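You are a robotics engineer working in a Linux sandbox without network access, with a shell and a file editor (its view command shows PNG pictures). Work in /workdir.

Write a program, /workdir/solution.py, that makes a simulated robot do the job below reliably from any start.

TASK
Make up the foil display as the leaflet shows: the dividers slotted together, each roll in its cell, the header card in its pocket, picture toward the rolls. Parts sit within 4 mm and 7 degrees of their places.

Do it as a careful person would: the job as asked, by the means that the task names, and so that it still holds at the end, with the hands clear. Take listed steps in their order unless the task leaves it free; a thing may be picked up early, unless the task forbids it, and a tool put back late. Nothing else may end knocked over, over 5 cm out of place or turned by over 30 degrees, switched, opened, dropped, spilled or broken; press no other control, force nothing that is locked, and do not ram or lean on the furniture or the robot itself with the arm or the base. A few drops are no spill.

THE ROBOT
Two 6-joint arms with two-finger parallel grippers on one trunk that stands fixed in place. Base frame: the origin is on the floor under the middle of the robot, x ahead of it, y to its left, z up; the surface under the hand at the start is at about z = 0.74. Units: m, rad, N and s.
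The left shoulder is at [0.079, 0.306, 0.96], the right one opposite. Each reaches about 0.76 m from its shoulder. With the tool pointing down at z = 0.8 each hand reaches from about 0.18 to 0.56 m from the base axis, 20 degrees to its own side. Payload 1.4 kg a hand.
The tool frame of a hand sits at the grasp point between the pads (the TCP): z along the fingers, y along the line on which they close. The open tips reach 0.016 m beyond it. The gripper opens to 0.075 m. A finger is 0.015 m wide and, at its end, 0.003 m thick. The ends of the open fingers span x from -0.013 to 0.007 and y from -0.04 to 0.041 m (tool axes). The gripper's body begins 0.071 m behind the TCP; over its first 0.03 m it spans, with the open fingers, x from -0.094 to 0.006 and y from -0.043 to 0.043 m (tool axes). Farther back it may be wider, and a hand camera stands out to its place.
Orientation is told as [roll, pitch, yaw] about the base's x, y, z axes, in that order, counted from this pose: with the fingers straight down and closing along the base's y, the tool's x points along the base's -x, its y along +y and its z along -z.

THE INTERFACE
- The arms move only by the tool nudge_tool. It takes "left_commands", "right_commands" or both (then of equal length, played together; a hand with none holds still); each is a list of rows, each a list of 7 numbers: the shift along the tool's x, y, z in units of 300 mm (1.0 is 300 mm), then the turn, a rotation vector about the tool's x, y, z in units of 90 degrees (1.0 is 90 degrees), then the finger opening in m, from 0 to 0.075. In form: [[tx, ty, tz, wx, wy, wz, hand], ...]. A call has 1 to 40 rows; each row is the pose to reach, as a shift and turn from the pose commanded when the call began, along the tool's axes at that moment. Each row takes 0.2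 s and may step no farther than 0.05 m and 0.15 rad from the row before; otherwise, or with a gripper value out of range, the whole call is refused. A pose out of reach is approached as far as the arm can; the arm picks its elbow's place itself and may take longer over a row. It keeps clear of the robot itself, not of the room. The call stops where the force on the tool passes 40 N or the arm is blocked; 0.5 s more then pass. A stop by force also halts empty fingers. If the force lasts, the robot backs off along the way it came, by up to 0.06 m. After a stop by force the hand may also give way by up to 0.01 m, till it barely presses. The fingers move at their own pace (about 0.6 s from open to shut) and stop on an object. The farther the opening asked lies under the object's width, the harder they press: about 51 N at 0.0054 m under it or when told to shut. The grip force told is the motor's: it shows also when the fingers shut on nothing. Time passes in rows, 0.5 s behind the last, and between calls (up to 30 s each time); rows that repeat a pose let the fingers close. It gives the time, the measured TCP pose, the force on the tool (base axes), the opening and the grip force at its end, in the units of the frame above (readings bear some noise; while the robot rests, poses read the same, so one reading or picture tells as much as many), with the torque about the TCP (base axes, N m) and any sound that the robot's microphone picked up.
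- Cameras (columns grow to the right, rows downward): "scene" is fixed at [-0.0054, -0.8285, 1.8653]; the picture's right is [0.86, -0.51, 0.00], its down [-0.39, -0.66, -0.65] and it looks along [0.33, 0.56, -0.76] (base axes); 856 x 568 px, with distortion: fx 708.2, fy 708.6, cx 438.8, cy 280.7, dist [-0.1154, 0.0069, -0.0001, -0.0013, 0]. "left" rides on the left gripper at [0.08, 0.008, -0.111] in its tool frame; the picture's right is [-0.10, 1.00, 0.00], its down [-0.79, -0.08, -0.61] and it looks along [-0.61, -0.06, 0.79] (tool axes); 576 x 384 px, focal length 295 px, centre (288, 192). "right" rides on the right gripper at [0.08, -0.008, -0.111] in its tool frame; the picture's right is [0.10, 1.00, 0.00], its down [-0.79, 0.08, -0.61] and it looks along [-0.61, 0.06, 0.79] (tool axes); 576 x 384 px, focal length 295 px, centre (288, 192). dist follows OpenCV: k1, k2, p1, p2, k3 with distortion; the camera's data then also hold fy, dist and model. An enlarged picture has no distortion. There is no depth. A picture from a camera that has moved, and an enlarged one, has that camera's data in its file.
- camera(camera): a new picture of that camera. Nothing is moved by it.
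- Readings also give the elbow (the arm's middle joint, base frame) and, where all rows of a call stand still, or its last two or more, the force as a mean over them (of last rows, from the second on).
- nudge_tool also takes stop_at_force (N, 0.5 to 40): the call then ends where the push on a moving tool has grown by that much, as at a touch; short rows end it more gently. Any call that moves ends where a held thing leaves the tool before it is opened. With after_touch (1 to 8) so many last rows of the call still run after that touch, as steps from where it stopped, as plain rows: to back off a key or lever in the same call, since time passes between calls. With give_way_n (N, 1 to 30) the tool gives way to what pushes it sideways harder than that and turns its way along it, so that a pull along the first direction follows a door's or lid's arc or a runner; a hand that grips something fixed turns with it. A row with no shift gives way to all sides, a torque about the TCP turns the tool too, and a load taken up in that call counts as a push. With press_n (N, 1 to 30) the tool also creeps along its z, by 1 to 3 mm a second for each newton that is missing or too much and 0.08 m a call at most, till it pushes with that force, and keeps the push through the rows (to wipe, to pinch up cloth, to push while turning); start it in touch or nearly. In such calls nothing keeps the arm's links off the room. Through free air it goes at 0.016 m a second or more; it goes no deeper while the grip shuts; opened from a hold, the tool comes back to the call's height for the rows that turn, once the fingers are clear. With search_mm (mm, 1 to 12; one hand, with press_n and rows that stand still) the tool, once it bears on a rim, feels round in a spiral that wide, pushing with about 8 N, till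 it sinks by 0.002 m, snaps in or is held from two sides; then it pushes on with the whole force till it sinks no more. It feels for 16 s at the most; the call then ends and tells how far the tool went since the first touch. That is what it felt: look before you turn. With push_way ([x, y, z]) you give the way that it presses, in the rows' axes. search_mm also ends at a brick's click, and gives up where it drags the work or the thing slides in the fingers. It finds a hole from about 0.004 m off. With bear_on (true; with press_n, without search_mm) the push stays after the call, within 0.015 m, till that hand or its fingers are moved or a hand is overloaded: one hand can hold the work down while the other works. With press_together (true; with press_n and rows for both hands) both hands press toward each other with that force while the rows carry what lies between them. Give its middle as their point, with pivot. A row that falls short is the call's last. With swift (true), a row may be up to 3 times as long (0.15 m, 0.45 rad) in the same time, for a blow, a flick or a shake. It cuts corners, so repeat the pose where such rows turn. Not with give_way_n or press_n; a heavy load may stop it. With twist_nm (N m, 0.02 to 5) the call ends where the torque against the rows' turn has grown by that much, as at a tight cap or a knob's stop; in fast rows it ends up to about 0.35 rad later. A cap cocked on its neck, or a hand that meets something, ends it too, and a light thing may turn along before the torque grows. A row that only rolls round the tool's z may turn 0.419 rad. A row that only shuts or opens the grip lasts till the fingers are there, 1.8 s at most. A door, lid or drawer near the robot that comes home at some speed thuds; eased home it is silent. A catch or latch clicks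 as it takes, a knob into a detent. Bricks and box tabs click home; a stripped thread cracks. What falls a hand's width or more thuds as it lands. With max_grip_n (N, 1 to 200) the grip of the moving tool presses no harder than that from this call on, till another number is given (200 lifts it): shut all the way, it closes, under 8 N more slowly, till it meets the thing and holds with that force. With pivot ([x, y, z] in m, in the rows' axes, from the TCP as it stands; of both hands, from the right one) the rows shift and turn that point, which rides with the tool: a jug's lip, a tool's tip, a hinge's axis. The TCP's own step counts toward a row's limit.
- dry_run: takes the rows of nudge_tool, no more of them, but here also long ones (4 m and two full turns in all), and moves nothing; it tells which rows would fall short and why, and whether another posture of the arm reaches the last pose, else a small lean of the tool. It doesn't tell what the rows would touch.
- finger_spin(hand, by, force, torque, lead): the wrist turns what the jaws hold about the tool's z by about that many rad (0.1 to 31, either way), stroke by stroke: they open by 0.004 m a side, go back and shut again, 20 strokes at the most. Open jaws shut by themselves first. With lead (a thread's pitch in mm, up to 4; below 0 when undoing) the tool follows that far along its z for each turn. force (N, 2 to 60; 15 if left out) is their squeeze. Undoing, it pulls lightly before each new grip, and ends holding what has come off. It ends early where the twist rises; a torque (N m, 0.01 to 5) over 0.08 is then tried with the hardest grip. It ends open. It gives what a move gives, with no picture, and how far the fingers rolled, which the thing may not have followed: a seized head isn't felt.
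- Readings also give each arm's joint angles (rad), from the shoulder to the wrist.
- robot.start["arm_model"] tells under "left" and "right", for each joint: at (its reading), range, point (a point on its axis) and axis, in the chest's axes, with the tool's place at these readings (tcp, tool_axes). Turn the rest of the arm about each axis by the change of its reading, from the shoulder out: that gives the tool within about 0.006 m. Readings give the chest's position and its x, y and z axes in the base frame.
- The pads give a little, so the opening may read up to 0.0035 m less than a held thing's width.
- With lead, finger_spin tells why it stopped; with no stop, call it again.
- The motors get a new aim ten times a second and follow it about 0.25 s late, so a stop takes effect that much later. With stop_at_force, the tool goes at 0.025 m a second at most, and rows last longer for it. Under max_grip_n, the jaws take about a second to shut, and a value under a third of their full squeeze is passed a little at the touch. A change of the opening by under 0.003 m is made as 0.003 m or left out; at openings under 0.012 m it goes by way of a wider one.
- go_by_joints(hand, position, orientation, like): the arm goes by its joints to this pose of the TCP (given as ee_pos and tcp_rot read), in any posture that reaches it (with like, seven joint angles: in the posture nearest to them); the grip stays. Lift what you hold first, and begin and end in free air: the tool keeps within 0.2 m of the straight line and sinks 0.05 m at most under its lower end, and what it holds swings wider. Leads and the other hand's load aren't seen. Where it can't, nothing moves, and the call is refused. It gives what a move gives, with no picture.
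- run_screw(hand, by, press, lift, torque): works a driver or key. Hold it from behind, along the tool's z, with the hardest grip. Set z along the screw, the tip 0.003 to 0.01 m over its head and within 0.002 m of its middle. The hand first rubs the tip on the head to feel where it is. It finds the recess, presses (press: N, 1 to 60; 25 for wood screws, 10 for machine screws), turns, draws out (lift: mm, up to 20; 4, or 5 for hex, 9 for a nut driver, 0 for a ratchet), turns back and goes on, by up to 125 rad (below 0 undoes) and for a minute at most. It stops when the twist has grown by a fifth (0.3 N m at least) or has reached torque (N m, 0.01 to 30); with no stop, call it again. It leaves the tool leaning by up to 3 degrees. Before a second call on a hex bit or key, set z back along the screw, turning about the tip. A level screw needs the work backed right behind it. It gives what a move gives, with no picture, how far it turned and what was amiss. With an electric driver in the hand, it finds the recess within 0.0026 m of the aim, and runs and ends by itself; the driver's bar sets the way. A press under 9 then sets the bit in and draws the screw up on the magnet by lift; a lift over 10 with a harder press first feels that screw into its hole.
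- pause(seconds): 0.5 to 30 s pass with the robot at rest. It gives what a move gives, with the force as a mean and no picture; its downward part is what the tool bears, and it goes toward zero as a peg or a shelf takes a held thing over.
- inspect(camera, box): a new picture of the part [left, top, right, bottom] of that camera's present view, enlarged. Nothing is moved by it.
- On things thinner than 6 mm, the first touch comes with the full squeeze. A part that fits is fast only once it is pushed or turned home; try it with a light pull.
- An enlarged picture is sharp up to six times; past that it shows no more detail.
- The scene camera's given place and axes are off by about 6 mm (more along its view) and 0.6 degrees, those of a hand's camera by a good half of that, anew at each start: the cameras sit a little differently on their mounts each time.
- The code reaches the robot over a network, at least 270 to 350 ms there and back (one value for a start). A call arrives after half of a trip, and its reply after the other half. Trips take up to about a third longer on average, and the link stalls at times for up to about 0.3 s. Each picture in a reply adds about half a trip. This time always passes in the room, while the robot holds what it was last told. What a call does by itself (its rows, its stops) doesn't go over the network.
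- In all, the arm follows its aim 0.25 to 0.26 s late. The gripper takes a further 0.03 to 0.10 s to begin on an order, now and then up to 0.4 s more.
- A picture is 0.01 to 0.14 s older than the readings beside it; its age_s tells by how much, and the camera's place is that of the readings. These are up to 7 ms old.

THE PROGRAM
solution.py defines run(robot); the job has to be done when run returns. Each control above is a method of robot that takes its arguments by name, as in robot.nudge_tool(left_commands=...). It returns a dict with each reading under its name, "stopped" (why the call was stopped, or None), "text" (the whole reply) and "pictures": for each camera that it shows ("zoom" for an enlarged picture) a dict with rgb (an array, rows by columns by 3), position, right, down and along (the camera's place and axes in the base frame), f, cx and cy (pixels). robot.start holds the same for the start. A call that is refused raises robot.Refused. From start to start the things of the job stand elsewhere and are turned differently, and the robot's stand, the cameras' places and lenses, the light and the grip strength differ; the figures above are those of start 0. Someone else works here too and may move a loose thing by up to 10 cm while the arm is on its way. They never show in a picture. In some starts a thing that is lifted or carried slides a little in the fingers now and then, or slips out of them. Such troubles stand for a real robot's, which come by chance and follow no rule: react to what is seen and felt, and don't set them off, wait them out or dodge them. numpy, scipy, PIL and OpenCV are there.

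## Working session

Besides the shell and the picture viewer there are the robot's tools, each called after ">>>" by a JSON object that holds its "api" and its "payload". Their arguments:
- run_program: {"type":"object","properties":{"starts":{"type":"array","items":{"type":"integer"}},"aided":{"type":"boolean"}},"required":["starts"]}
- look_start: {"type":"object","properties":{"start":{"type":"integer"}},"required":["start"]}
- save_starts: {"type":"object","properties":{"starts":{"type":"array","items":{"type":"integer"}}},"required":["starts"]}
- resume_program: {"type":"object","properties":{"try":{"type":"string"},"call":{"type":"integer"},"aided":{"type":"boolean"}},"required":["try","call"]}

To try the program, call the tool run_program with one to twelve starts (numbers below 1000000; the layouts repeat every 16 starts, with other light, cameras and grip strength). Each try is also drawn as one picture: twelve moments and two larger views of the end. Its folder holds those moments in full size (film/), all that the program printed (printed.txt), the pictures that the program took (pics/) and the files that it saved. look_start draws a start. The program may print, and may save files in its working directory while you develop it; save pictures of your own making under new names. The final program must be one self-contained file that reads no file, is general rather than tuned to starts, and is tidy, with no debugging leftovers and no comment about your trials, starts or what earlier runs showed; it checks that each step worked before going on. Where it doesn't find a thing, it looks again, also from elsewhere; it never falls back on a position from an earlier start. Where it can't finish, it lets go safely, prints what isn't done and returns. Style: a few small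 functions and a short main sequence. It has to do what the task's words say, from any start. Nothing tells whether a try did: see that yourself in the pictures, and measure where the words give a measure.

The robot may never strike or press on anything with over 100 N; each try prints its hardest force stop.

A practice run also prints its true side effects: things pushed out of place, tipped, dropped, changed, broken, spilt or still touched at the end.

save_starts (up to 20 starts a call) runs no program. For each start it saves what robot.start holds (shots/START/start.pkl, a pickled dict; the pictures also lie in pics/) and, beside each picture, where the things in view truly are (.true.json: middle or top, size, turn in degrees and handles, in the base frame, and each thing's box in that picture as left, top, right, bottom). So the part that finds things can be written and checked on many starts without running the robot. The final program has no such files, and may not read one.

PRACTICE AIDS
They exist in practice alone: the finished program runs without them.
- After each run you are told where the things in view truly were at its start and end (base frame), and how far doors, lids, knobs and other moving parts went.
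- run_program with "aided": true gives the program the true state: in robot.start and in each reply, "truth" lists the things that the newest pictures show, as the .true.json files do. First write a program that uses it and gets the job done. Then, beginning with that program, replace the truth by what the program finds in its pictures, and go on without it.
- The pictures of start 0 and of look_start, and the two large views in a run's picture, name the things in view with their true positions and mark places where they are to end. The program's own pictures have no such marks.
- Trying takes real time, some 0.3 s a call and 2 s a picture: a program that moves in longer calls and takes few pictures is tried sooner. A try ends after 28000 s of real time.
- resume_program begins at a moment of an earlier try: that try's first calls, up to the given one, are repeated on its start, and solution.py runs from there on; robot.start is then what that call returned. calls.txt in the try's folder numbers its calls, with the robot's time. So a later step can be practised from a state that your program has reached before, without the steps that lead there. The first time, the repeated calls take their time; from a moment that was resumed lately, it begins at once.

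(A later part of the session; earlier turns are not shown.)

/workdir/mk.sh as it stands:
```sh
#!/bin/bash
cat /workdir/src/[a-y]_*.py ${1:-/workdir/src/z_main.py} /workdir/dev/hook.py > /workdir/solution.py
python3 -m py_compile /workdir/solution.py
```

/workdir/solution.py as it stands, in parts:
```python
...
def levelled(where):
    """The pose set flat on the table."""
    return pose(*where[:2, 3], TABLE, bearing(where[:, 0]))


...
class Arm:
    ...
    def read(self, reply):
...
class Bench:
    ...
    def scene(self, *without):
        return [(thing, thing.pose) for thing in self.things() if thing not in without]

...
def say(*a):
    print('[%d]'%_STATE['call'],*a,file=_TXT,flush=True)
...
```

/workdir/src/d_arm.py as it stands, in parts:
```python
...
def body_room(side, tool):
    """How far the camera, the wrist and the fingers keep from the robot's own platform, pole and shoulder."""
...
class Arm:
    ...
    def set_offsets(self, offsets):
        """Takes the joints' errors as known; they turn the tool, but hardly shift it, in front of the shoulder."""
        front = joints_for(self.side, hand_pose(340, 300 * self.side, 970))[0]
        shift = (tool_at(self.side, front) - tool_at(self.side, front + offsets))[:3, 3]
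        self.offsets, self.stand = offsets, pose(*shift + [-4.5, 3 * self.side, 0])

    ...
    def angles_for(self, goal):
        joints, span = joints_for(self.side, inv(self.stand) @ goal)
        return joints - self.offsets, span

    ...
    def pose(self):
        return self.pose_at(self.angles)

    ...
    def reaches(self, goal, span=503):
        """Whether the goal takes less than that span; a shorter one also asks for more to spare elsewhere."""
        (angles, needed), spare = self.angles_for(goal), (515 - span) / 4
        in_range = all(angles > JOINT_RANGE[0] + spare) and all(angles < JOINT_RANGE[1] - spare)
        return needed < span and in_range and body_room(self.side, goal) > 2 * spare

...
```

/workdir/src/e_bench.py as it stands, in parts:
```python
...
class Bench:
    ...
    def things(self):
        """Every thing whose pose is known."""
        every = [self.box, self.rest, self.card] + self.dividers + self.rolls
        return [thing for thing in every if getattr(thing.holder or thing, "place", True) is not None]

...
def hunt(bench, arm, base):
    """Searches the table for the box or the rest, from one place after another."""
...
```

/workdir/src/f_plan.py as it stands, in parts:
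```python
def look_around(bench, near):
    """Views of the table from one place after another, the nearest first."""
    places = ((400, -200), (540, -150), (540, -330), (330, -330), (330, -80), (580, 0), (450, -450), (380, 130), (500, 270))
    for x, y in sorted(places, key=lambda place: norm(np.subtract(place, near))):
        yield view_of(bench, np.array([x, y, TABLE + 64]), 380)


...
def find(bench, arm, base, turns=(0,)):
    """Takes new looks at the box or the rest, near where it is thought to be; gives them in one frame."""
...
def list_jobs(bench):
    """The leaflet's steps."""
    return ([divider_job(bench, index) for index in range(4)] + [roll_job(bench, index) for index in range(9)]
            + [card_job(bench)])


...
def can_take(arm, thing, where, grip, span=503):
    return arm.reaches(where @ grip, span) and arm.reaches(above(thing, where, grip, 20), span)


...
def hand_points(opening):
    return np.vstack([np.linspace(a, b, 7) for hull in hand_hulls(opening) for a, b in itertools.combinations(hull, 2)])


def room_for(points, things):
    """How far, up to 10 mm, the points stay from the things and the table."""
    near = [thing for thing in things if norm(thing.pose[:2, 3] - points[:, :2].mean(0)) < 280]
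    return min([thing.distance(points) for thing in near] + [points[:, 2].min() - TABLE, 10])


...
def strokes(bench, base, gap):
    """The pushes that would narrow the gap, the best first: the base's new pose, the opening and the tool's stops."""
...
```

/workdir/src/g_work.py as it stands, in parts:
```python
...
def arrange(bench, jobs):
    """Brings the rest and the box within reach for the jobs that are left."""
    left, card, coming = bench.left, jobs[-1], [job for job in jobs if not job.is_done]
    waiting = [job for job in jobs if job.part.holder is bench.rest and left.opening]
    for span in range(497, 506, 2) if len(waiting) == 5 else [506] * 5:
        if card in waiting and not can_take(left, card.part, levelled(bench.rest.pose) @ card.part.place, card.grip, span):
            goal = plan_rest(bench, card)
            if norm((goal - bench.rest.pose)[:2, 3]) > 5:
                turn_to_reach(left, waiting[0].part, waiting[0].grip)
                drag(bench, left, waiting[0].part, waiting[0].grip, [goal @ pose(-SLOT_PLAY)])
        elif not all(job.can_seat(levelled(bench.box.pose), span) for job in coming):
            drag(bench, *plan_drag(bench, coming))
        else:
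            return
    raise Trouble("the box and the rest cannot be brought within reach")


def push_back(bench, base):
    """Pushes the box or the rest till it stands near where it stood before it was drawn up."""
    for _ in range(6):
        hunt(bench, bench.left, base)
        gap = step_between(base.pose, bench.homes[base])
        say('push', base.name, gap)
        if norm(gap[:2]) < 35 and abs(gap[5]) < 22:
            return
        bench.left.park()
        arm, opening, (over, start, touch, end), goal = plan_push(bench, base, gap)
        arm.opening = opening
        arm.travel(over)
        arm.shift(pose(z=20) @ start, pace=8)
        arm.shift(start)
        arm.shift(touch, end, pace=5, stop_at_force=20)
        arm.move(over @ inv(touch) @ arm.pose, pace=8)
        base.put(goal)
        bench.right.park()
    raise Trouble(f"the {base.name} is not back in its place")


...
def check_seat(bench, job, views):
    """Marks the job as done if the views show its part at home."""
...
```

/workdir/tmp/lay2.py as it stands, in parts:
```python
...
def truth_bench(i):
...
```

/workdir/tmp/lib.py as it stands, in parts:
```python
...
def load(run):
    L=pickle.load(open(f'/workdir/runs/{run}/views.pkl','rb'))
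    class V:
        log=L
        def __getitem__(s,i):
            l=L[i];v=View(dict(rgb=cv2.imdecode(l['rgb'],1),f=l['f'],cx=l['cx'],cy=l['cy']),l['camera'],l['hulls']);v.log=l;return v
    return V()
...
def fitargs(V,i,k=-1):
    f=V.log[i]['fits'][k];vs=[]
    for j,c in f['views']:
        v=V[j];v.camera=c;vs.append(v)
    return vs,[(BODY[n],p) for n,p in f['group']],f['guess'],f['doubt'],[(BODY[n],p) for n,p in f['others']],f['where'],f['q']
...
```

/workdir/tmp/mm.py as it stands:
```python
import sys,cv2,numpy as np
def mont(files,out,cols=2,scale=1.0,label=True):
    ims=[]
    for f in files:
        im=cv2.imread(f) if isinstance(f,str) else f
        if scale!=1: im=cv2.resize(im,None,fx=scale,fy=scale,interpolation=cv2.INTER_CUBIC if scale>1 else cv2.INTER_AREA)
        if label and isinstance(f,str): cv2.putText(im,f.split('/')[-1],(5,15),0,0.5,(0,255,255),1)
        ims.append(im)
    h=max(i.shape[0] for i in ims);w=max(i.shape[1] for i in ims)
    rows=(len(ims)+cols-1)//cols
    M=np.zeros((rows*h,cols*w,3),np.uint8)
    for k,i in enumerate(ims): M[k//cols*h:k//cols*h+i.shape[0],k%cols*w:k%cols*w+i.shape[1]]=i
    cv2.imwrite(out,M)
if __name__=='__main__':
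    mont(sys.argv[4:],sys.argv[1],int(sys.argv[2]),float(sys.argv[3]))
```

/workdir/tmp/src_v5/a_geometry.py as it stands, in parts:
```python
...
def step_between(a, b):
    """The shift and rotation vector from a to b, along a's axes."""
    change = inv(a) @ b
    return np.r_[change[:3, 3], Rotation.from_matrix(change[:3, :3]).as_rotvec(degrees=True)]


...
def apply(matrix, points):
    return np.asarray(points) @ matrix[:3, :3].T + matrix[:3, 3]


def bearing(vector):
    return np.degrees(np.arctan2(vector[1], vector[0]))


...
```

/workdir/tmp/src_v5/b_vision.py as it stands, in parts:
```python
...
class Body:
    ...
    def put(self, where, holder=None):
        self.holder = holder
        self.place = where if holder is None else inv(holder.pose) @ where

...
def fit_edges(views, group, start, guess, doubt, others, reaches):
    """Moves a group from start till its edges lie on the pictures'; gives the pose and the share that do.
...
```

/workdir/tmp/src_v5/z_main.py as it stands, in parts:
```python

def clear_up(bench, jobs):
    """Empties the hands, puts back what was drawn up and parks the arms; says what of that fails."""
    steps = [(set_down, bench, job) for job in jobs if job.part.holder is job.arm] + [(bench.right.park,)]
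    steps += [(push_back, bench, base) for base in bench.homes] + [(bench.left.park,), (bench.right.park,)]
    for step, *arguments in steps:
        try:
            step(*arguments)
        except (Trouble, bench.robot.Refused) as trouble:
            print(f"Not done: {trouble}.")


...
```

```bash
cd /workdir && cp -r src tmp/src_v6 && python3 - <<'E'
import re
def sub(f,a,b):
    s=open(f).read(); assert s.count(a)==1,(f,a,s.count(a)); open(f,'w').write(s.replace(a,b))
sub('src/f_plan.py','''    places = ((400, -200), (540, -150), (540, -330), (330, -330), (330, -80), (580, 0), (450, -450), (380, 130), (500, 270))
''','''    places = ((400, -200), (540, -150), (540, -330), (330, -330), (330, -80), (580, 0), (450, -450),
              (380, 130), (500, 270))
''')
sub('src/g_work.py','''        if card in waiting and not can_take(left, card.part, levelled(bench.rest.pose) @ card.part.place, card.grip, span):
''','''        rest = levelled(bench.rest.pose)
        if card in waiting and not can_take(left, card.part, rest @ card.part.place, card.grip, span):
''')
sub('src/z_main.py','''def clear_up(bench, jobs):
    """Empties the hands, puts back what was drawn up and parks the arms; says what of that fails."""
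    steps = [(set_down, bench, job) for job in jobs if job.part.holder is job.arm] + [(bench.right.park,)]
    steps += [(push_back, bench, base) for base in bench.homes] + [(bench.left.park,), (bench.right.park,)]
    for step, *arguments in steps:
''','''def check_again(bench, job):
    """A last look at a part that was in, now that the box has been pushed."""
    if job.is_done:
        views = find(bench, bench.left, bench.box, (25, -25))
        job.is_done = False
        check_seat(bench, job, views)


def clear_up(bench, jobs):
    """Empties the hands, puts back what was drawn up and parks the arms; says what of that fails."""
    steps = [(set_down, bench, job) for job in jobs if job.part.holder is job.arm] + [(bench.right.park,)]
    steps += [(push_back, bench, base) for base in bench.homes]
    steps += [(check_again, bench, jobs[-1]), (bench.left.park,), (bench.right.park,)]
    for step, *arguments in steps:
''')
E
cat > mkfinal.sh <<'E'
#!/bin/bash
cat /workdir/src/[a-z]_*.py | grep -v '^ *say(' > /workdir/solution.py
python3 -m py_compile /workdir/solution.py
E
chmod +x mkfinal.sh; ./mkfinal.sh; awk 'length>120{print FILENAME": "FNR": "length}' solution.py; wc solution.py; ./mk.sh; cat tmp/ev.sh tmp/lg.sh
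python3 - <<'E'
import json,glob
for s in range(16):
    f=glob.glob(f'/workdir/shots/{s}/pics/*scene.true.json') or glob.glob(f'/workdir/shots/{s}/*/*scene*.true.json')
    if not f: print(s,'none');continue
    t=json.load(open(f[0]))
    t=t if isinstance(t,list) else t.get('things',t)
    print(s,[(x['name'][:12],[round(1000*c) for c in x.get('centre',[])],x.get('yaw')) for x in t if any(k in x['name'] for k in('box','rest','header'))])
E
```

```text
 1503  9141 72767 solution.py
#!/bin/bash
grep -E "${2:-JOB|TROUBLE|seat|TEXT|seek|rescue|push|Error|mv }" /workdir/runs/$1/log.txt | grep -v "None \['stops so far" | sed 's/  */ /g; s/\[ /[/g' | cut -c1-${3:-170}
#!/bin/bash
# lg.sh RUN from to [width]
awk -F'[][]' -v a=$2 -v b=$3 '$2+0>=a && $2+0<=b' /workdir/runs/$1/log.txt | grep -v "None \['stops so far" | grep -v 'fit .*q \(0.[789]\|1.0\)' | sed 's/  */ /g; s/\[ /[/g' | cut -c1-${4:-150}
0 [('display box', [467, -68, 762], -76.0), ('header card', [613, 224, 821], -94.0)]
1 [('display box', [526, -31, 762], -114.0), ('header card', [579, 294, 821], -54.0), ('slotted rest', [508, 243, 749], -54.0)]
2 [('display box', [492, -20, 762], -126.0), ('header card', [640, 181, 821], -98.0)]
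3 [('display box', [493, 35, 762], -63.0), ('header card', [623, 260, 821], -70.0)]
4 [('display box', [500, 23, 762], -116.0), ('header card', [581, 252, 821], -84.0)]
5 [('display box', [532, 51, 762], -79.0), ('header card', [597, 280, 821], -64.0)]
6 [('display box', [436, 20, 762], -124.0), ('header card', [568, 280, 821], -93.0)]
7 [('display box', [469, 37, 762], -106.0), ('header card', [594, 360, 821], -64.0), ('slotted rest', [515, 321, 749], -64.0)]
8 [('display box', [451, -9, 762], -104.0), ('header card', [458, 232, 821], -93.0), ('slotted rest', [371, 238, 749], -93.0)]
9 [('display box', [447, -25, 762], -125.0), ('header card', [473, 225, 821], -116.0)]
10 [('display box', [528, -66, 762], -111.0), ('header card', [604, 238, 821], -68.0)]
11 [('display box', [510, 69, 762], -102.0), ('header card', [570, 360, 821], -63.0), ('slotted rest', [492, 320, 749], -63.0)]
12 [('display box', [474, 5, 762], -90.0), ('header card', [610, 347, 821], -76.0), ('slotted rest', [526, 325, 749], -76.0)]
13 [('display box', [513, -10, 762], -119.0), ('header card', [623, 216, 821], -86.0)]
14 [('display box', [578, 12, 762], -117.0), ('header card', [574, 199, 821], -119.0), ('slotted rest', [497, 241, 749], -119.0)]
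15 [('display box', [444, -84, 762], -110.0), ('header card', [562, 198, 821], -109.0)]
```

>>> {"api": "run_program", "payload": {"starts": [30,42,35,37,39,57], "aided": true}}

```text
start 30: the program ran to its end; ended at 1551 s after 693 calls; force stops 0; side effects: none; picture: runs/044_start30/film.png
truly, at the start (base frame, m): display box middle [0.578, 0.012, 0.762], turned -117.0 degrees; slotted divider middle [0.418, 0.285, 0.766], turned -119.0 degrees; slotted divider middle [0.458, 0.263, 0.766], turned -119.0 degrees; slotted divider middle [0.497, 0.241, 0.766], turned -119.0 degrees; slotted divider middle [0.536, 0.22, 0.766], turned -119.0 degrees; header card middle [0.574, 0.199, 0.821], turned -119.0 degrees; gold foil roll middle [0.532, -0.343, 0.772], turned -117.0 degrees; silver foil roll middle [0.367, -0.155, 0.772], turned -114.0 degrees; orange foil roll middle [0.705, -0.119, 0.772], turned -86.0 degrees; red foil roll middle [0.365, -0.244, 0.772], turned -95.0 degrees; pink foil roll middle [0.645, -0.141, 0.772], turned -74.0 degrees; purple foil roll middle [0.609, -0.244, 0.772], turned -91.0 degrees; blue foil roll middle [0.47, -0.252, 0.772], turned -62.0 degrees; green foil roll middle [0.672, -0.286, 0.772], turned -96.0 degrees; black foil roll middle [0.518, -0.175, 0.772], turned -105.0 degrees; slotted rest middle [0.497, 0.241, 0.749], turned -119.0 degrees
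truly, at the end (base frame, m): display box middle [0.563, 0.008, 0.762], turned -123.0 degrees; slotted divider middle [0.577, 0.0, 0.764], turned 57.0 degrees; slotted divider middle [0.542, 0.023, 0.764], turned 57.0 degrees; slotted divider middle [0.548, -0.007, 0.764], turned -32.0 degrees; slotted divider middle [0.571, 0.029, 0.764], turned -33.0 degrees; header card middle [0.617, -0.025, 0.819], turned -123.0 degrees; gold foil roll middle [0.62, 0.023, 0.776], turned -96.0 degrees; silver foil roll middle [0.596, -0.013, 0.776], turned -125.0 degrees; orange foil roll middle [0.575, -0.047, 0.776], turned -90.0 degrees; red foil roll middle [0.582, 0.048, 0.776], turned -92.0 degrees; pink foil roll middle [0.561, 0.009, 0.776], turned -52.0 degrees; purple foil roll middle [0.537, -0.024, 0.776], turned -94.0 degrees; blue foil roll middle [0.548, 0.07, 0.776], turned -65.0 degrees; green foil roll middle [0.525, 0.035, 0.776], turned -93.0 degrees; black foil roll middle [0.5, -0.002, 0.776], turned -109.0 degrees; slotted rest middle [0.458, 0.262, 0.749], turned -119.0 degrees
Trying again: something slipped from the right hand.
Not done: the rest cannot be pushed back.
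The display is made up.

start 42: the program ran to its end; ended at 1440 s after 638 calls; force stops 0; side effects: none; picture: runs/044_start42/film.png
truly, at the start (base frame, m): display box middle [0.528, -0.066, 0.762], turned -111.0 degrees; slotted divider middle [0.44, 0.171, 0.766], turned -68.0 degrees; slotted divider middle [0.482, 0.188, 0.766], turned -68.0 degrees; slotted divider middle [0.523, 0.205, 0.766], turned -68.0 degrees; slotted divider middle [0.565, 0.222, 0.766], turned -68.0 degrees; header card middle [0.604, 0.238, 0.821], turned -68.0 degrees; gold foil roll middle [0.471, -0.374, 0.772], turned -63.0 degrees; silver foil roll middle [0.296, -0.11, 0.772], turned -81.0 degrees; orange foil roll middle [0.59, -0.272, 0.772], turned -84.0 degrees; red foil roll middle [0.351, -0.363, 0.772], turned -92.0 degrees; pink foil roll middle [0.54, -0.196, 0.772], turned -93.0 degrees; purple foil roll middle [0.534, -0.265, 0.772], turned -97.0 degrees; blue foil roll middle [0.357, -0.199, 0.772], turned -98.0 degrees; green foil roll middle [0.435, -0.287, 0.772], turned -74.0 degrees; black foil roll middle [0.461, -0.195, 0.772], turned -98.0 degrees; slotted rest middle [0.523, 0.205, 0.749], turned -68.0 degrees
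truly, at the end (base frame, m): display box middle [0.519, -0.082, 0.762], turned -107.0 degrees; slotted divider middle [0.535, -0.087, 0.764], turned -107.0 degrees; slotted divider middle [0.494, -0.074, 0.764], turned -107.0 degrees; slotted divider middle [0.508, -0.101, 0.764], turned -19.0 degrees; slotted divider middle [0.521, -0.06, 0.764], turned -18.0 degrees; header card middle [0.578, -0.1, 0.819], turned -107.0 degrees; gold foil roll middle [0.568, -0.052, 0.776], turned -26.0 degrees; silver foil roll middle [0.555, -0.093, 0.776], turned -101.0 degrees; orange foil roll middle [0.541, -0.134, 0.776], turned -61.0 degrees; red foil roll middle [0.526, -0.039, 0.776], turned -53.0 degrees; pink foil roll middle [0.516, -0.083, 0.776], turned -59.0 degrees; purple foil roll middle [0.502, -0.121, 0.776], turned -73.0 degrees; blue foil roll middle [0.487, -0.026, 0.776], turned -89.0 degrees; green foil roll middle [0.474, -0.067, 0.776], turned -52.0 degrees; black foil roll middle [0.462, -0.105, 0.776], turned -89.0 degrees; small letter t block middle [0.37, 0.49, 0.752], turned -98.0 degrees
The display is made up.

start 35: the program ran to its end; ended at 1403 s after 638 calls; force stops 0; side effects: none; picture: runs/044_start35/film.png
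truly, at the start (base frame, m): display box middle [0.493, 0.035, 0.762], turned -63.0 degrees; slotted divider middle [0.455, 0.201, 0.766], turned -70.0 degrees; slotted divider middle [0.498, 0.216, 0.766], turned -70.0 degrees; slotted divider middle [0.54, 0.231, 0.766], turned -70.0 degrees; slotted divider middle [0.583, 0.246, 0.766], turned -70.0 degrees; header card middle [0.623, 0.26, 0.821], turned -70.0 degrees; gold foil roll middle [0.5, -0.251, 0.772], turned -115.0 degrees; silver foil roll middle [0.396, -0.11, 0.772], turned -94.0 degrees; orange foil roll middle [0.678, -0.136, 0.772], turned -95.0 degrees; red foil roll middle [0.416, -0.269, 0.772], turned -76.0 degrees; pink foil roll middle [0.601, -0.165, 0.772], turned -125.0 degrees; purple foil roll middle [0.529, -0.166, 0.772], turned -87.0 degrees; blue foil roll middle [0.414, -0.205, 0.772], turned -98.0 degrees; green foil roll middle [0.699, -0.232, 0.772], turned -110.0 degrees; black foil roll middle [0.46, -0.094, 0.772], turned -81.0 degrees; small letter t block middle [0.42, 0.59, 0.752], turned -98.0 degrees
truly, at the end (base frame, m): display box middle [0.464, 0.031, 0.762], turned -64.0 degrees; slotted divider middle [0.479, 0.039, 0.764], turned -63.0 degrees; slotted divider middle [0.44, 0.019, 0.764], turned -64.0 degrees; slotted divider middle [0.469, 0.01, 0.764], turned 28.0 degrees; slotted divider middle [0.45, 0.048, 0.764], turned 28.0 degrees; header card middle [0.519, 0.058, 0.819], turned -64.0 degrees; gold foil roll middle [0.479, 0.086, 0.776], turned -51.0 degrees; silver foil roll middle [0.497, 0.05, 0.776], turned -47.0 degrees; orange foil roll middle [0.516, 0.012, 0.776], turned -60.0 degrees; red foil roll middle [0.441, 0.068, 0.776],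 turned -57.0 degrees; pink foil roll middle [0.461, 0.028, 0.776], turned -66.0 degrees; purple foil roll middle [0.479, -0.01, 0.776], turned -28.0 degrees; blue foil roll middle [0.402, 0.046, 0.776], turned -42.0 degrees; green foil roll middle [0.42, 0.01, 0.776], turned -50.0 degrees; black foil roll middle [0.44, -0.029, 0.776], turned -33.0 degrees; slotted rest middle [0.533, 0.228, 0.749], turned -70.0 degrees
Trying again: the box is not where it was.
The display is made up.

start 37: the program ran to its end; ended at 1598 s after 683 calls; force stops 0; side effects: none; picture: runs/044_start37/film.png
truly, at the start (base frame, m): display box middle [0.532, 0.051, 0.762], turned -79.0 degrees; slotted divider middle [0.438, 0.202, 0.766], turned -64.0 degrees; slotted divider middle [0.478, 0.222, 0.766], turned -64.0 degrees; slotted divider middle [0.519, 0.242, 0.766], turned -64.0 degrees; slotted divider middle [0.559, 0.262, 0.766], turned -64.0 degrees; header card middle [0.597, 0.28, 0.821], turned -64.0 degrees; gold foil roll middle [0.5, -0.304, 0.772], turned -88.0 degrees; silver foil roll middle [0.543, -0.071, 0.772], turned -71.0 degrees; orange foil roll middle [0.607, -0.217, 0.772], turned -70.0 degrees; red foil roll middle [0.406, -0.304, 0.772], turned -91.0 degrees; pink foil roll middle [0.474, -0.093, 0.772], turned -119.0 degrees; purple foil roll middle [0.414, -0.174, 0.772], turned -64.0 degrees; blue foil roll middle [0.329, -0.123, 0.772], turned -94.0 degrees; green foil roll middle [0.594, -0.363, 0.772], turned -114.0 degrees; black foil roll middle [0.612, -0.072, 0.772], turned -62.0 degrees; small letter t block middle [0.42, 0.54, 0.752], turned -98.0 degrees
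truly, at the end (base frame, m): display box middle [0.529, 0.043, 0.762], turned -75.0 degrees; slotted divider middle [0.545, 0.048, 0.764], turned -75.0 degrees; slotted divider middle [0.504, 0.037, 0.764], turned -75.0 degrees; slotted divider middle [0.53, 0.022, 0.764], turned 15.0 degrees; slotted divider middle [0.519, 0.063, 0.764], turned 16.0 degrees; header card middle [0.594, 0.06, 0.819], turned -75.0 degrees; gold foil roll middle [0.553, 0.095, 0.776], turned -28.0 degrees; silver foil roll middle [0.564, 0.051, 0.776], turned -27.0 degrees; orange foil roll middle [0.577, 0.011, 0.776], turned -18.0 degrees; red foil roll middle [0.512, 0.082, 0.776], turned -28.0 degrees; pink foil roll middle [0.525, 0.045, 0.776], turned -88.0 degrees; purple foil roll middle [0.534, 0.0, 0.776], turned -35.0 degrees; blue foil roll middle [0.472, 0.07, 0.776], turned -68.0 degrees; green foil roll middle [0.484, 0.032, 0.776], turned -51.0 degrees; black foil roll middle [0.494, -0.012, 0.776], turned -25.0 degrees; slotted rest middle [0.514, 0.24, 0.749], turned -64.0 degrees
Trying again: the purple roll is not where it was.
Not done: the box is not where it was.
The display is made up.

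start 39: the program ran to its end; ended at 1501 s after 672 calls; force stops 0; side effects: none; picture: runs/044_start39/film.png
truly, at the start (base frame, m): display box middle [0.469, 0.037, 0.762], turned -106.0 degrees; slotted divider middle [0.434, 0.282, 0.766], turned -64.0 degrees; slotted divider middle [0.475, 0.301, 0.766], turned -64.0 degrees; slotted divider middle [0.515, 0.321, 0.766], turned -64.0 degrees; slotted divider middle [0.556, 0.341, 0.766], turned -64.0 degrees; header card middle [0.594, 0.36, 0.821], turned -64.0 degrees; gold foil roll middle [0.508, -0.239, 0.772], turned -90.0 degrees; silver foil roll middle [0.33, -0.119, 0.772], turned -98.0 degrees; orange foil roll middle [0.594, -0.192, 0.772], turned -63.0 degrees; red foil roll middle [0.32, -0.196, 0.772], turned -71.0 degrees; pink foil roll middle [0.604, -0.124, 0.772], turned -79.0 degrees; purple foil roll middle [0.486, -0.166, 0.772], turned -93.0 degrees; blue foil roll middle [0.391, -0.126, 0.772], turned -90.0 degrees; green foil roll middle [0.45, -0.271, 0.772], turned -96.0 degrees; black foil roll middle [0.485, -0.102, 0.772], turned -109.0 degrees; slotted rest middle [0.515, 0.321, 0.749], turned -64.0 degrees
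truly, at the end (base frame, m): display box middle [0.438, 0.043, 0.762], turned -101.0 degrees; slotted divider middle [0.455, 0.041, 0.764], turned -101.0 degrees; slotted divider middle [0.413, 0.049, 0.764], turned -101.0 degrees; slotted divider middle [0.43, 0.024, 0.764], turned -10.0 degrees; slotted divider middle [0.438, 0.066, 0.764], turned -11.0 degrees; header card middle [0.501, 0.03, 0.819], turned -101.0 degrees; gold foil roll middle [0.485, 0.078, 0.776], turned -62.0 degrees; silver foil roll middle [0.476, 0.037, 0.776], turned -102.0 degrees; orange foil roll middle [0.466, -0.007, 0.776], turned -39.0 degrees; red foil roll middle [0.442, 0.086, 0.776], turned -77.0 degrees; pink foil roll middle [0.432, 0.043, 0.776], turned -58.0 degrees; purple foil roll middle [0.427, 0.002, 0.776], turned -114.0 degrees; blue foil roll middle [0.401, 0.095, 0.776], turned -88.0 degrees; green foil roll middle [0.394, 0.055, 0.776], turned -75.0 degrees; black foil roll middle [0.382, 0.01, 0.776], turned -91.0 degrees; slotted rest middle [0.472, 0.301, 0.749], turned -65.0 degrees
Trying again: something slipped from the right hand.
Trying again: the black roll is not where it was.
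Not done: the rest cannot be pushed back.
The display is made up.

start 57: the program ran to its end; ended at 1361 s after 600 calls; force stops 0; side effects: none; picture: runs/044_start57/film.png
truly, at the start (base frame, m): display box middle [0.447, -0.025, 0.762], turned -125.0 degrees; slotted divider middle [0.313, 0.302, 0.766], turned -116.0 degrees; slotted divider middle [0.353, 0.282, 0.766], turned -116.0 degrees; slotted divider middle [0.394, 0.263, 0.766], turned -116.0 degrees; slotted divider middle [0.434, 0.243, 0.766], turned -116.0 degrees; header card middle [0.473, 0.225, 0.821], turned -116.0 degrees; gold foil roll middle [0.488, -0.353, 0.772], turned -76.0 degrees; silver foil roll middle [0.391, -0.158, 0.772], turned -93.0 degrees; orange foil roll middle [0.566, -0.25, 0.772], turned -76.0 degrees; red foil roll middle [0.285, -0.312, 0.772], turned -67.0 degrees; pink foil roll middle [0.583, -0.05, 0.772], turned -118.0 degrees; purple foil roll middle [0.578, -0.163, 0.772], turned -68.0 degrees; blue foil roll middle [0.299, -0.222, 0.772], turned -98.0 degrees; green foil roll middle [0.662, -0.225, 0.772], turned -64.0 degrees; black foil roll middle [0.461, -0.181, 0.772], turned -118.0 degrees; small letter t block middle [0.37, 0.54, 0.752], turned -98.0 degrees
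truly, at the end (base frame, m): display box middle [0.43, -0.031, 0.762], turned -126.0 degrees; slotted divider middle [0.444, -0.042, 0.764], turned 54.0 degrees; slotted divider middle [0.409, -0.016, 0.764], turned 54.0 degrees; slotted divider middle [0.414, -0.047, 0.764], turned -36.0 degrees; slotted divider middle [0.439, -0.012, 0.764], turned -35.0 degrees; header card middle [0.483, -0.068, 0.819], turned -126.0 degrees; gold foil roll middle [0.487, -0.019, 0.776], turned -60.0 degrees; silver foil roll middle [0.461, -0.052, 0.776], turned -107.0 degrees; orange foil roll middle [0.436, -0.09, 0.776], turned -69.0 degrees; red foil roll middle [0.453, 0.004, 0.776], turned 2.0 degrees; pink foil roll middle [0.426, -0.032, 0.776], turned -129.0 degrees; purple foil roll middle [0.403, -0.064, 0.776], turned -75.0 degrees; blue foil roll middle [0.419, 0.03, 0.776], turned -143.0 degrees; green foil roll middle [0.39, -0.005, 0.776], turned -64.0 degrees; black foil roll middle [0.368, -0.039, 0.776], turned -126.0 degrees; slotted rest middle [0.394, 0.264, 0.749], turned -115.0 degrees
The display is made up.
```

```bash
cd /workdir && for s in 30 39 37 35; do echo == $s; tmp/ev.sh 044_start$s 'TROUBLE|STUCK|push|Error|TEXT' 200; done; tail -22 runs/044_start37/log.txt | cut -c1-160
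```

```text
== 30
[292] STUCK [3.3 0.4 6.5 -6.5]
[417] TEXT stopped in row 5 (right hand): the held thing left the tool; the commanded pose is now the measured one ['stopped in row 5 (right hand): the held thing left the tool; the commanded pose is 
[417] TROUBLE something slipped from the right hand
[613] TEXT None ['left hand out of reach, approached as far as the arm can: row 7 (row 7: the arm would meet the other arm; short by 0.006 m and 0.017 rad)', 'the right forearm leant on something, up 
[614] TEXT None ['the right forearm leant on something, up to 6 N']
[656] push rest [42.8 -2.5 5.6 -0.2 0.2 -0.1]
[659] push box [192.7 -109.8 0.7 -0.1 -0. -30.2]
[668] push box [188.8 70. 0.5 0.2 0.1 -1.7]
[678] push box [190. 3. 0.7 -0.1 0.1 -0.4]
[688] push box [12.6 10.1 0. -0. 0.1 5.4]
== 39
[507] TEXT stopped in row 5 (right hand): the held thing left the tool; the commanded pose is now the measured one ['stopped in row 5 (right hand): the held thing left the tool; the commanded pose is 
[507] TROUBLE something slipped from the right hand
[537] TROUBLE the black roll is not where it was
[655] push rest [45.5 -0.1 5.4 -1.4 0.8 0.4]
[658] push box [28.3 -48.9 0.7 0. 0.1 -19.2]
[667] push box [29.1 -2.1 1.1 0.2 0.1 -4.7]
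== 37
[397] TROUBLE the purple roll is not where it was
[600] STUCK [1.1 4.4 6. -4.5]
[649] push rest [54.5 3.1 1.5 -0.5 -0.1 1. ]
[658] push rest [6.2 0.1 1.2 -0.4 -0.1 -0.2]
[660] push box [46.5 -34.9 0.5 0.2 0. -28.4]
[669] push box [46.4 2.2 0.8 0.2 0. -19.9]
[678] push box [5. 6.3 1. 0.1 0.1 -4.3]
== 35
[68] TROUBLE the box is not where it was
[238] STUCK [0.4 3.1 9.5 -9.3]
[613] push rest [74.4 4. 0.8 -0.5 -0. 0.3]
[622] push rest [7.5 -0.2 1. -0.6 0.3 -0.7]
[624] push box [26.2 -24.2 0.6 0.1 -0. 3.1]
[633] push box [27.1 -9.6 0.8 0.1 -0. 0. ]
[649] fit rest [293] q 0.16 moved [-7.   3.2 -7.4  0.   1.4 -1.1] 1.0s
[649] push rest [54.5  3.1  1.5 -0.5 -0.1  1. ]
[655]   mv l 16 to [414.7 192.5 764.7] miss [-11.2  -5.1   1.3] dj [ 0.3 -0.5  0.6  1.4 -1.9  0.9] span 391 F [-5.1 -1.1  2.1] w 6.6 j [ 22.2  44.6  94.2  41.9 
[658] search rest 294 0.93 [512. 244.] 27
[658] fit rest [294] q 0.87 moved [-0.1  0.8 -1.2  0.4  0.1 -0.5] 0.1s
[658] fit rest [294] q 0.06 moved [-8.   6.5 -0.8 -0.5  0.6 -0.4] 1.1s
[658] push rest [ 6.2  0.1  1.2 -0.4 -0.1 -0.2]
[660] search box 295 0.66 [472.  50.] 40
[660] fit box [295] q 0.64 moved [ 0.6 -2.  -1.5 -0.1 -0.2 -0.5] 3.3s
[660] fit box [295] q 0.41 moved [ 6.2 -3.9 -0.7  0.1 -0.5 -0.5] 3.2s
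[660] push box [ 46.5 -34.9   0.5   0.2   0.  -28.4]
[669] search box 296 0.66 [492.  26.] 32
[669] fit box [296] q 0.64 moved [ 0.6 -0.6 -0.9 -0.2 -0.5 -1.1] 4.3s
[669] fit box [296] q 0.38 moved [ 4.7 -3.9 -0.4  0.1 -0.4 -1. ] 3.9s
[669] push box [ 46.4   2.2   0.8   0.2   0.  -19.9]
[675]   mv l 16 to [445.1  40.9 776.3] miss [-10.1   0.9  -6.5] dj [ 0.5  0.3  0.2  2.  -0.2  1.3] span 360 F [-1.5 -2.  -1.1] w 50.2 j [ 43.1  41.9 104.2   5.1
[678] search box 297 0.68 [528.  42.] 16
[678] fit box [297] q 0.67 moved [ 1.4  1.5 -1.8  0.7 -0.9 -0.5] 3.9s
[678] fit box [297] q 0.38 moved [ 2.1 -3.  -1.2  1.   0.8 -0.5] 4.0s
[678] push box [ 5.   6.3  1.   0.1  0.1 -4.3]
[680] fit box [298] q 0.51 moved [ 3.6  0.8 -1.4  0.5 -0.5  0.6] 4.3s
[682] fit box [299] q 0.50 moved [-3.6 -2.8 -0.9 -0.7  0.  -0.6] 4.2s
```

```bash
cd /workdir && cat tmp/z.py; cat tmp/sh.py; cat tmp/p10.py; cat tmp/lib.py
```

```text
# z.py RUN cols size view[:fit] ... : crops round the fitted body, with (o) or without overlay
from lib import *
V=load(sys.argv[1]);ims=[];S=int(sys.argv[3])
for a in sys.argv[4:]:
    raw=a.endswith('r');i,k=(a.rstrip('r').split(':')+['-1'])[:2]
    vs,g,guess,doubt,o,w,q=fitargs(V,int(i),int(k))
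    for v in vs:
        px=v.pixels(apply(inv(v.camera)@w@g[0][1],g[0][0].corners));c=px.mean(0);h=max(np.ptp(px,axis=0).max()*.62,40);s=S/2/h
        im=draw(v,g,w,o,s) if not raw else cv2.resize(np.uint8(255*(v.rgb[:,:,::-1]/255)**.8),None,fx=s,fy=s,interpolation=cv2.INTER_CUBIC)
        im=cv2.getRectSubPix(im,(S,S),tuple(map(float,c*s)));cv2.putText(im,'%s %.2f'%(a,q),(4,16),0,.55,(0,255,255),1);ims.append(im)
mont(ims,'a.png',int(sys.argv[2]))
from lib import *
V=load(sys.argv[1]);ims=[]
for a in sys.argv[4:]:
    i,k=(a.split(':')+['-1'])[:2]
    if k=='r': ims.append(cv2.resize(cv2.imdecode(V.log[int(i)]['rgb'],1)[:,:,::-1],None,fx=float(sys.argv[3]),fy=float(sys.argv[3]),interpolation=cv2.INTER_AREA))
    else: ims+=show(V,int(i),int(k),float(sys.argv[3]))
print([im.shape[:2] for im in ims])
mont(ims,'a.png',int(sys.argv[2]))
from lay2 import *
Arm.has_room=lambda s,g:True
for i in map(int,sys.argv[1:]):
    b=truth_bench(i);J=list_jobs(b)
    r0=b.rest.pose;b0=b.box.pose
    r=plan_rest(b,J[-1]);b.rest.put(r@pose(-5*(norm(r-r0)>5)));o=''
    arm,thing,grip,W=plan_drag(b,J);b.box.put(W[-1])
    for j in J: j.part.holder,j.part.place=b.box,j.seat
    for base,home in((b.rest,r0),(b.box,b0)):
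        o+=' || %s'%base.name
        for k in range(6):
            gap=step_between(base.pose,home)
            if norm(gap[:2])<35 and abs(gap[5])<22: o+=' ok';break
            try: arm,op,stops,goal=plan_push(b,base,gap)
            except Trouble as e: o+=' FAIL %s'%gap[[0,1,5]].round();break
            others=[t for t in b.things() if base not in(t,t.holder)]
            rm=min(room_for(apply(s,hand_points(op)),others) for s in stops[1:])
            own=room_for(apply(stops[2],hand_points(op)),[t for t in b.things() if t.holder is base]);asd=apply(inv(base.pose),apply(stops[2],[0,0,16]))[:2].round()
            base.put(goal);rb=min(t.distance(apply(goal,base.points)) for t in others if t is not base)
            o+=' | %s %s%d at%s t%.0f room %.0f/%.0f/%.0f'%(gap[[0,1,5]].astype(int),arm.name[0],op,asd,np.degrees(np.arccos(-stops[2][2,2])),rm,own,rb)
    print(i,o,flush=True)
import sys,glob,pickle,time
sys.path[:0]=['/workdir/tmp']
for f in sorted(glob.glob('/workdir/src/[a-y]_*.py')): exec(compile(open(f).read(),f,'exec'))
from mm import mont
np.set_printoptions(precision=2,suppress=True,linewidth=170)
def draw(view,group,where,others=(),scale=1.5,im=None):
    if im is None:
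        im=cv2.resize(np.uint8(255*(view.rgb[:,:,::-1]/255*(.6+.4*view.free[...,None]))**.8),None,fx=scale,fy=scale,interpolation=cv2.INTER_CUBIC)
    P,uv,n,dc,sure=visible_edges(view,group,where,list(others))
    if len(P):
        off,ok=match_edges(view,uv,n,dc,3)
        for p,o,k,u in zip(uv,off,ok,sure):
            cv2.circle(im,tuple(np.int32(((p+.5)*scale-.5)*16)),16,(0,255,0) if k and abs(o)<1.2 else (255,0,255) if u else (255,150,0),-1,cv2.LINE_AA,4)
    return im
def true_pose(t): return pose(t['centre'][0]*1e3,t['centre'][1]*1e3,TABLE,t['yaw']+90)
def load(run):
    L=pickle.load(open(f'/workdir/runs/{run}/views.pkl','rb'))
    class V:
        log=L
        def __getitem__(s,i):
            l=L[i];v=View(dict(rgb=cv2.imdecode(l['rgb'],1),f=l['f'],cx=l['cx'],cy=l['cy']),l['camera'],l['hulls']);v.log=l;return v
    return V()
BODY={b.name:b for b in [make_box(),make_rest(),make_card()]+[make_divider(f'divider {i+1}',i<2) for i in range(4)]+[make_roll(c) for c in COLOURS]}
def fitargs(V,i,k=-1):
    f=V.log[i]['fits'][k];vs=[]
    for j,c in f['views']:
        v=V[j];v.camera=c;vs.append(v)
    return vs,[(BODY[n],p) for n,p in f['group']],f['guess'],f['doubt'],[(BODY[n],p) for n,p in f['others']],f['where'],f['q']
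def show(V,i,k=-1,scale=1.3):
    vs,g,guess,doubt,o,w,q=fitargs(V,i,k);ims=[]
    for v in vs:
        im=draw(v,g,w,o,scale);cv2.putText(im,'%d %s %.2f'%(i,g[0][0].name,q),(4,16),0,.55,(0,255,255),1);ims.append(im)
    return ims
```

```bash
cd /workdir/tmp && python3 sh.py 044_start37 2 1.0 297:0 298 299 299:r && python3 sh.py 044_start37 2 1.0 297:0 298 299 299:r >/dev/null; cd .. && tmp/lg.sh 044_start35 55 80 170
```

```text
[(384, 576), (384, 576), (384, 576), (384, 576)]
[58] grasped divider 1 w 2.1 [-0.1 -1. 1.5 0. -0.2 0.4]
[60] mv l 3 to [361.3 178.2 777.8] miss [13.7 0.7 0.5] dj [0.1 0.1 -0. -2.7 1.3 -1.6] span 284 F [4.4 0. -1. ] w 2.1 j [19.2 23. 126.2 16.9 71.6 -47.4]
[68] fit box [26] q 0.05 moved [1.1 1.9 -0.9 -0. 0.2 -0.1] 0.9s
[68] TROUBLE the box is not where it was
[76] search box 27 0.87 [572. 22.] 27
[76] fit box [27] q 0.48 moved [4.9 4.5 -10.4 1.3 -0.8 -1.1] 0.9s
[79] search rest 28 0.89 [468. 208.] 19
[79] fit rest [28] q 0.09 moved [-11.1 0.9 -12.9 -1.1 -0.2 -0.1] 1.6s
```

View /workdir/tmp/a.png

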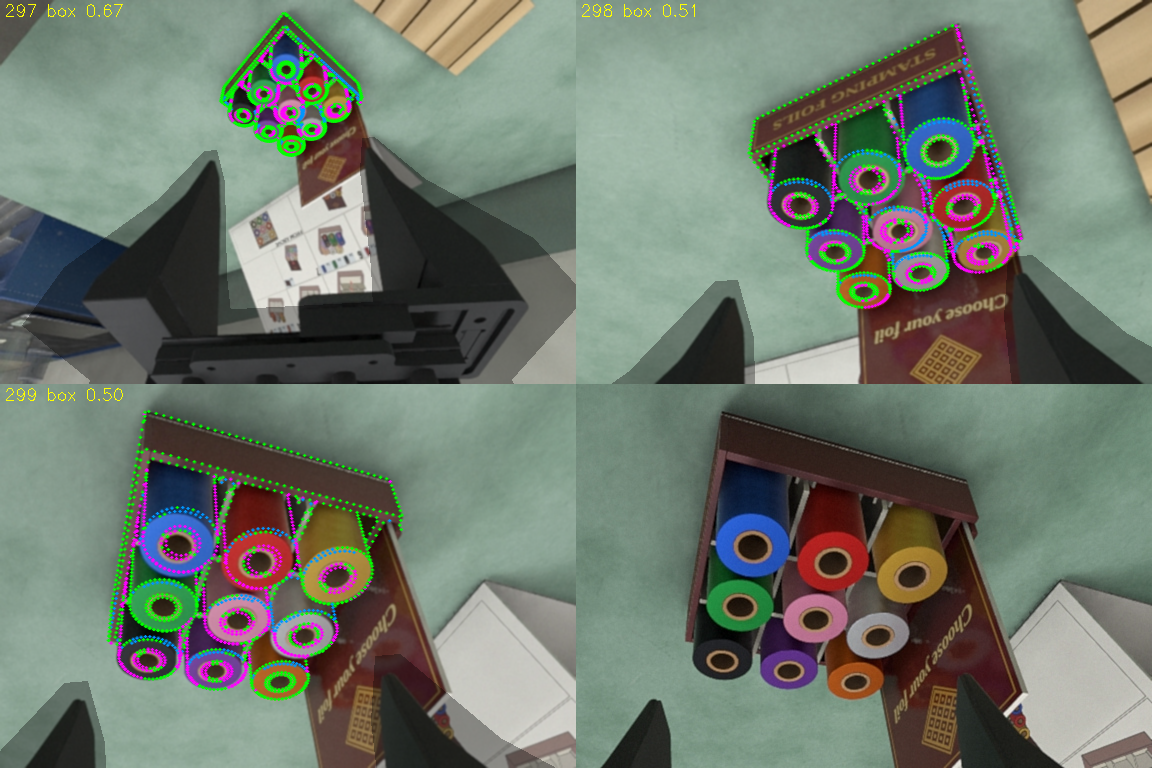

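```bash
cd /workdir/tmp && cat lay2.py; cat > p11.py <<'E'
from lay2 import *
run,call=sys.argv[1],int(sys.argv[2])
b=truth_bench(int(run.split('start')[1])%16);J=list_jobs(b)
S=pickle.load(open(f'/workdir/runs/{run}/states.pkl','rb'));s=S[min(k for k in S if k>=call)]
T={t.name:t for t in [b.box,b.rest,b.card,b.left,b.right]+b.dividers+b.rolls}
for a in(b.left,b.right): o,a.mount,a.slack,a.opening,a.command=s['arms'][a.name];a.set_offsets(o)
for n,(h,p) in s['things'].items(): T[n].holder,T[n].place=T.get(h),p
b.homes={T[k]:v for k,v in s['homes'].items()}
base=b.rest;gap=step_between(base.pose,b.homes[base]);print(gap,base.pose[:3,3],bearing(base.pose[:,0]),b.box.pose[:3,3],bearing(b.box.pose[:,0]))
others=[t for t in b.things() if base not in(t,t.holder) or t is b.card]
for (goal,opening,stops),arm in itertools.product(strokes(b,base,gap),(b.left,)):
    room=min(room_for(apply(stop,hand_points(opening)),others) for stop in stops[:3])
    print([int(arm.reaches(s)) for s in stops],'room %.1f'%room,'pass %.1f'%room_for(apply(goal@pose(z=10),base.points),others),stops[1][:3,3],arm.angles_for(stops[1])[0].round(), 'body %.0f'%body_room(1,stops[1]))
E
python3 p11.py 044_start39 655 | head -9; python3 p11.py 044_start30 656 | head -9
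```

```text
from lib import *
import kin
np.set_printoptions(precision=1,suppress=True,linewidth=170)
def truth_bench(i):
    s=pickle.load(open(f'/workdir/shots/{i}/start.pkl','rb'))
    class R: start=s
    b=Bench(R);T=kin.layout(i)
    b.box.put(true_pose([t for t in T if 'box' in t['name']][0]))
    D=np.array([t['centre'][:2] for t in T if 'divider' in t['name']])*1e3
    C=[t for t in T if 'card' in t['name']][0];ph=C['yaw']+90
    b.rest.put(pose(*D.mean(0),TABLE,ph)@pose(22.5))
    for r in b.rolls:
        t=[t for t in T if t['name'].startswith(r.name.split()[0]+' foil')]
        if t: r.put(pose(*np.array(t[0]['centre'][:2])*1e3,TABLE))
    return b
S=.5
def px(p): return np.int32(np.c_[(450-np.atleast_2d(p)[:,1])*S,(760-np.atleast_2d(p)[:,0])*S])
def top(b,i,extra=()):
    im=np.full((280,440,3),255,np.uint8)
    for x in(250,400,500,600):cv2.line(im,*map(tuple,px([[x,450],[x,-450]]).tolist()),(215,215,215))
    cv2.line(im,*map(tuple,px([[200,0],[760,0]]).tolist()),(215,215,215))
    for t,w,c in[(b.box,b.box.pose,(0,0,160)),(b.rest,b.rest.pose,(0,120,160))]+list(extra):
        cv2.polylines(im,[cv2.convexHull(px(apply(w,t.corners)))],True,c,1,cv2.LINE_AA)
    for r in b.rolls:
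        if r.place is not None: cv2.circle(im,tuple(px(r.pose[:2,3])[0].tolist()),9,PAINTS[r.name.split()[0]][0][::-1],-1)
    cv2.putText(im,str(i),(5,20),0,.7,(0,0,0),2);cv2.rectangle(im,(0,0),(439,279),(0,0,0))
    return im
if __name__=='__main__':
    mont([top(truth_bench(i),i) for i in range(16)],'a.png',4,.85)
[45.5 -0.1  5.4 -1.4  0.8  0.4] [472.6 307.1 734. ] 25.680740038925887 [438.1  80.8 742.7] 3.0593105325253926
[1, 1, 1, 1] room -3.0 pass 1.9 [350.1 251.9 755.7] [ 11.  24. 132.  12.  80. -52.] body 95
[0, 0, 0, 0] room -3.4 pass 1.9 [353.7 244.4 755.5] [ 13.  28. 125.  33. 103. 130.] body 112
[1, 1, 1, 1] room -1.2 pass 1.9 [351.9 248.1 756.2] [ 18.  31. 121.  25.  92. -46.] body 110
[0, 0, 0, 0] room -1.1 pass 1.9 [351.9 248.1 756.2] [  4.  23. 135.  19.  92. 120.] body 110
[1, 1, 1, 1] room -3.2 pass 1.9 [354.5 242.9 755.5] [ 13.  25. 131.  12.  80. -50.] body 99
[0, 0, 0, 0] room -3.7 pass 1.9 [358.  235.4 755.3] [ 14.  29. 123.  34. 103. 132.] body 117
[1, 1, 1, 1] room -1.4 pass 1.9 [356.2 239.1 755.9] [ 19.  32. 120.  26.  92. -44.] body 115
[0, 0, 0, 0] room -1.4 pass 1.9 [356.2 239.1 755.9] [  6.  24. 134.  19.  92. 122.] body 115
[42.8 -2.5  5.6 -0.2  0.2 -0.1] [456.7 265.4 734.3] -29.91375753697924 [373.2 111.2 741.1] 1.630958928890387
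[0, 0, 0, 0] room -1.5 pass 3.9 [342.5 335.8 757.3] [  -8.   23.  132.   30.   78. -124.] body 102
[1, 1, 1, 1] room -1.5 pass 3.9 [338.4 328.6 757.2] [ -6.  19. 139.   9. 102.  57.] body 76
[1, 1, 1, 1] room 0.7 pass 3.9 [340.5 332.2 757.8] [   1.   18.  141.   16.   90. -114.] body 100
[1, 1, 1, 1] room 0.7 pass 3.9 [340.5 332.2 757.8] [-14.  26. 128.  21.  90.  51.] body 95
[0, 0, 0, 0] room -1.5 pass 3.9 [337.5 327.1 757.2] [  -6.   22.  133.   29.   78. -123.] body 97
[1, 1, 1, 1] room -1.6 pass 3.9 [333.4 320.  757.2] [ -4.  18. 140.   9. 102.  59.] body 71
[1, 1, 1, 1] room 0.7 pass 3.9 [335.5 323.5 757.8] [   4.   18.  142.   16.   90. -112.] body 95
[1, 1, 1, 1] room 0.7 pass 3.9 [335.5 323.5 757.8] [-12.  25. 130.  20.  90.  52.] body 90
```

```bash
cd /workdir && python3 - <<'E'
def sub(f,a,b):
    s=open(f).read(); assert s.count(a)==1,(f,a,s.count(a)); open(f,'w').write(s.replace(a,b))
sub('src/g_work.py','''        hunt(bench, bench.left, base)
        gap = step_between(base.pose, bench.homes[base])
''','''        hunt(bench, bench.left, base)
        base.put(levelled(base.pose))
        gap = step_between(base.pose, bench.homes[base])
''')
E
cd tmp && cat > f1.py <<'E'
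from lib import *
for run in sys.argv[1:]:
    V=load(run);o=[]
    for i,l in enumerate(V.log):
        for k,f in enumerate(l['fits']):
            if len(f['group'])==14:
                vs,g,guess,doubt,ot,w,q=fitargs(V,i,k)
                g2=[(b,p) for b,p in g if not b.is_round];ot2=[(b,w@inv(guess)@p) for b,p in ot]+[(b,w@p) for b,p in g if b.is_round]
                w2,q2=fit_edges(vs,g2,w,levelled(w),(6,6,2.5,.6,.6,1.5),ot2,(7,4,3))
                o.append('%d%s:%.2f/%.2f'%(i,'b'*k,q,q2))
    print(run,' '.join(o),flush=True)
E
python3 f1.py 044_start37 044_start30 044_start39 044_start57 044_start42
```

```text
044_start37 257:0.63/0.73 258:0.68/0.88 259:0.67/0.89 260:0.64/0.74 261:0.64/0.75 262:0.68/0.90 263:0.68/0.88 264:0.65/0.75 265:0.65/0.73 266:0.69/0.88 267:0.68/0.87 268:0.65/0.74 269:0.64/0.73 270:0.68/0.89 271:0.69/0.86 272:0.64/0.75 273:0.65/0.75 274:0.69/0.90 275:0.68/0.89 276:0.65/0.75 277:0.65/0.73 278:0.70/0.90 279:0.69/0.88 280:0.65/0.73 281:0.64/0.73 282:0.69/0.89 283:0.69/0.90 284:0.65/0.75 285:0.65/0.73 286:0.68/0.88 287:0.68/0.90 288:0.64/0.74 289:0.64/0.74 290:0.68/0.88 291:0.66/0.83 292:0.63/0.73 295:0.64/0.69 295b:0.41/0.58 296:0.64/0.70 296b:0.38/0.56 297:0.67/0.78 297b:0.38/0.58 298:0.51/0.68 299:0.50/0.76
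044_start30 271:0.66/0.88 272:0.62/0.85 273:0.63/0.88 274:0.66/0.88 275:0.65/0.86 276:0.62/0.88 277:0.62/0.86 278:0.65/0.84 279:0.67/0.86 280:0.62/0.90 281:0.60/0.78 282:0.66/0.85 284:0.70/0.77 284b:0.40/0.60 285:0.64/0.73 285b:0.40/0.45 286:0.70/0.78 286b:0.45/0.59 287:0.68/0.72 287b:0.42/0.51 288:0.60/0.80 289:0.62/0.75
044_start39 269:0.64/0.80 270:0.60/0.79 271:0.59/0.76 272:0.65/0.81 273:0.65/0.83 274:0.62/0.74 275:0.61/0.76 276:0.66/0.82 277:0.64/0.80 278:0.61/0.78 279:0.61/0.77 280:0.64/0.79 281:0.62/0.78 282:0.59/0.72 284:0.66/0.74 284b:0.35/0.58 285:0.64/0.68 285b:0.34/0.37 286:0.51/0.78 287:0.54/0.77
044_start57 242:0.65/0.69 243:0.55/0.83 244:0.56/0.84 245:0.66/0.77 246:0.65/0.79 247:0.53/0.83 248:0.55/0.80 249:0.66/0.72 250:0.66/0.72 251:0.55/0.81 252:0.54/0.82 253:0.65/0.70 254:0.65/0.67 255:0.55/0.83 256:0.54/0.74 257:0.64/0.68 259:0.69/0.75 259b:0.37/0.46 260:0.65/0.70 260b:0.37/0.50 261:0.66/0.81 261b:0.41/0.63 262:0.55/0.75 263:0.60/0.75
044_start42 264:0.70/0.72 265:0.64/0.84 266:0.62/0.84 267:0.71/0.75 268:0.70/0.76 269:0.63/0.80 270:0.66/0.81 271:0.73/0.79 272:0.70/0.75 273:0.63/0.82 274:0.64/0.83 275:0.69/0.77 276:0.71/0.79 277:0.65/0.83 278:0.62/0.77 279:0.68/0.75 282:0.66/0.74 282b:0.37/0.58 283:0.68/0.76 283b:0.35/0.35 284:0.68/0.72 284b:0.29/0.38 285:0.62/0.78 286:0.62/0.79
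```

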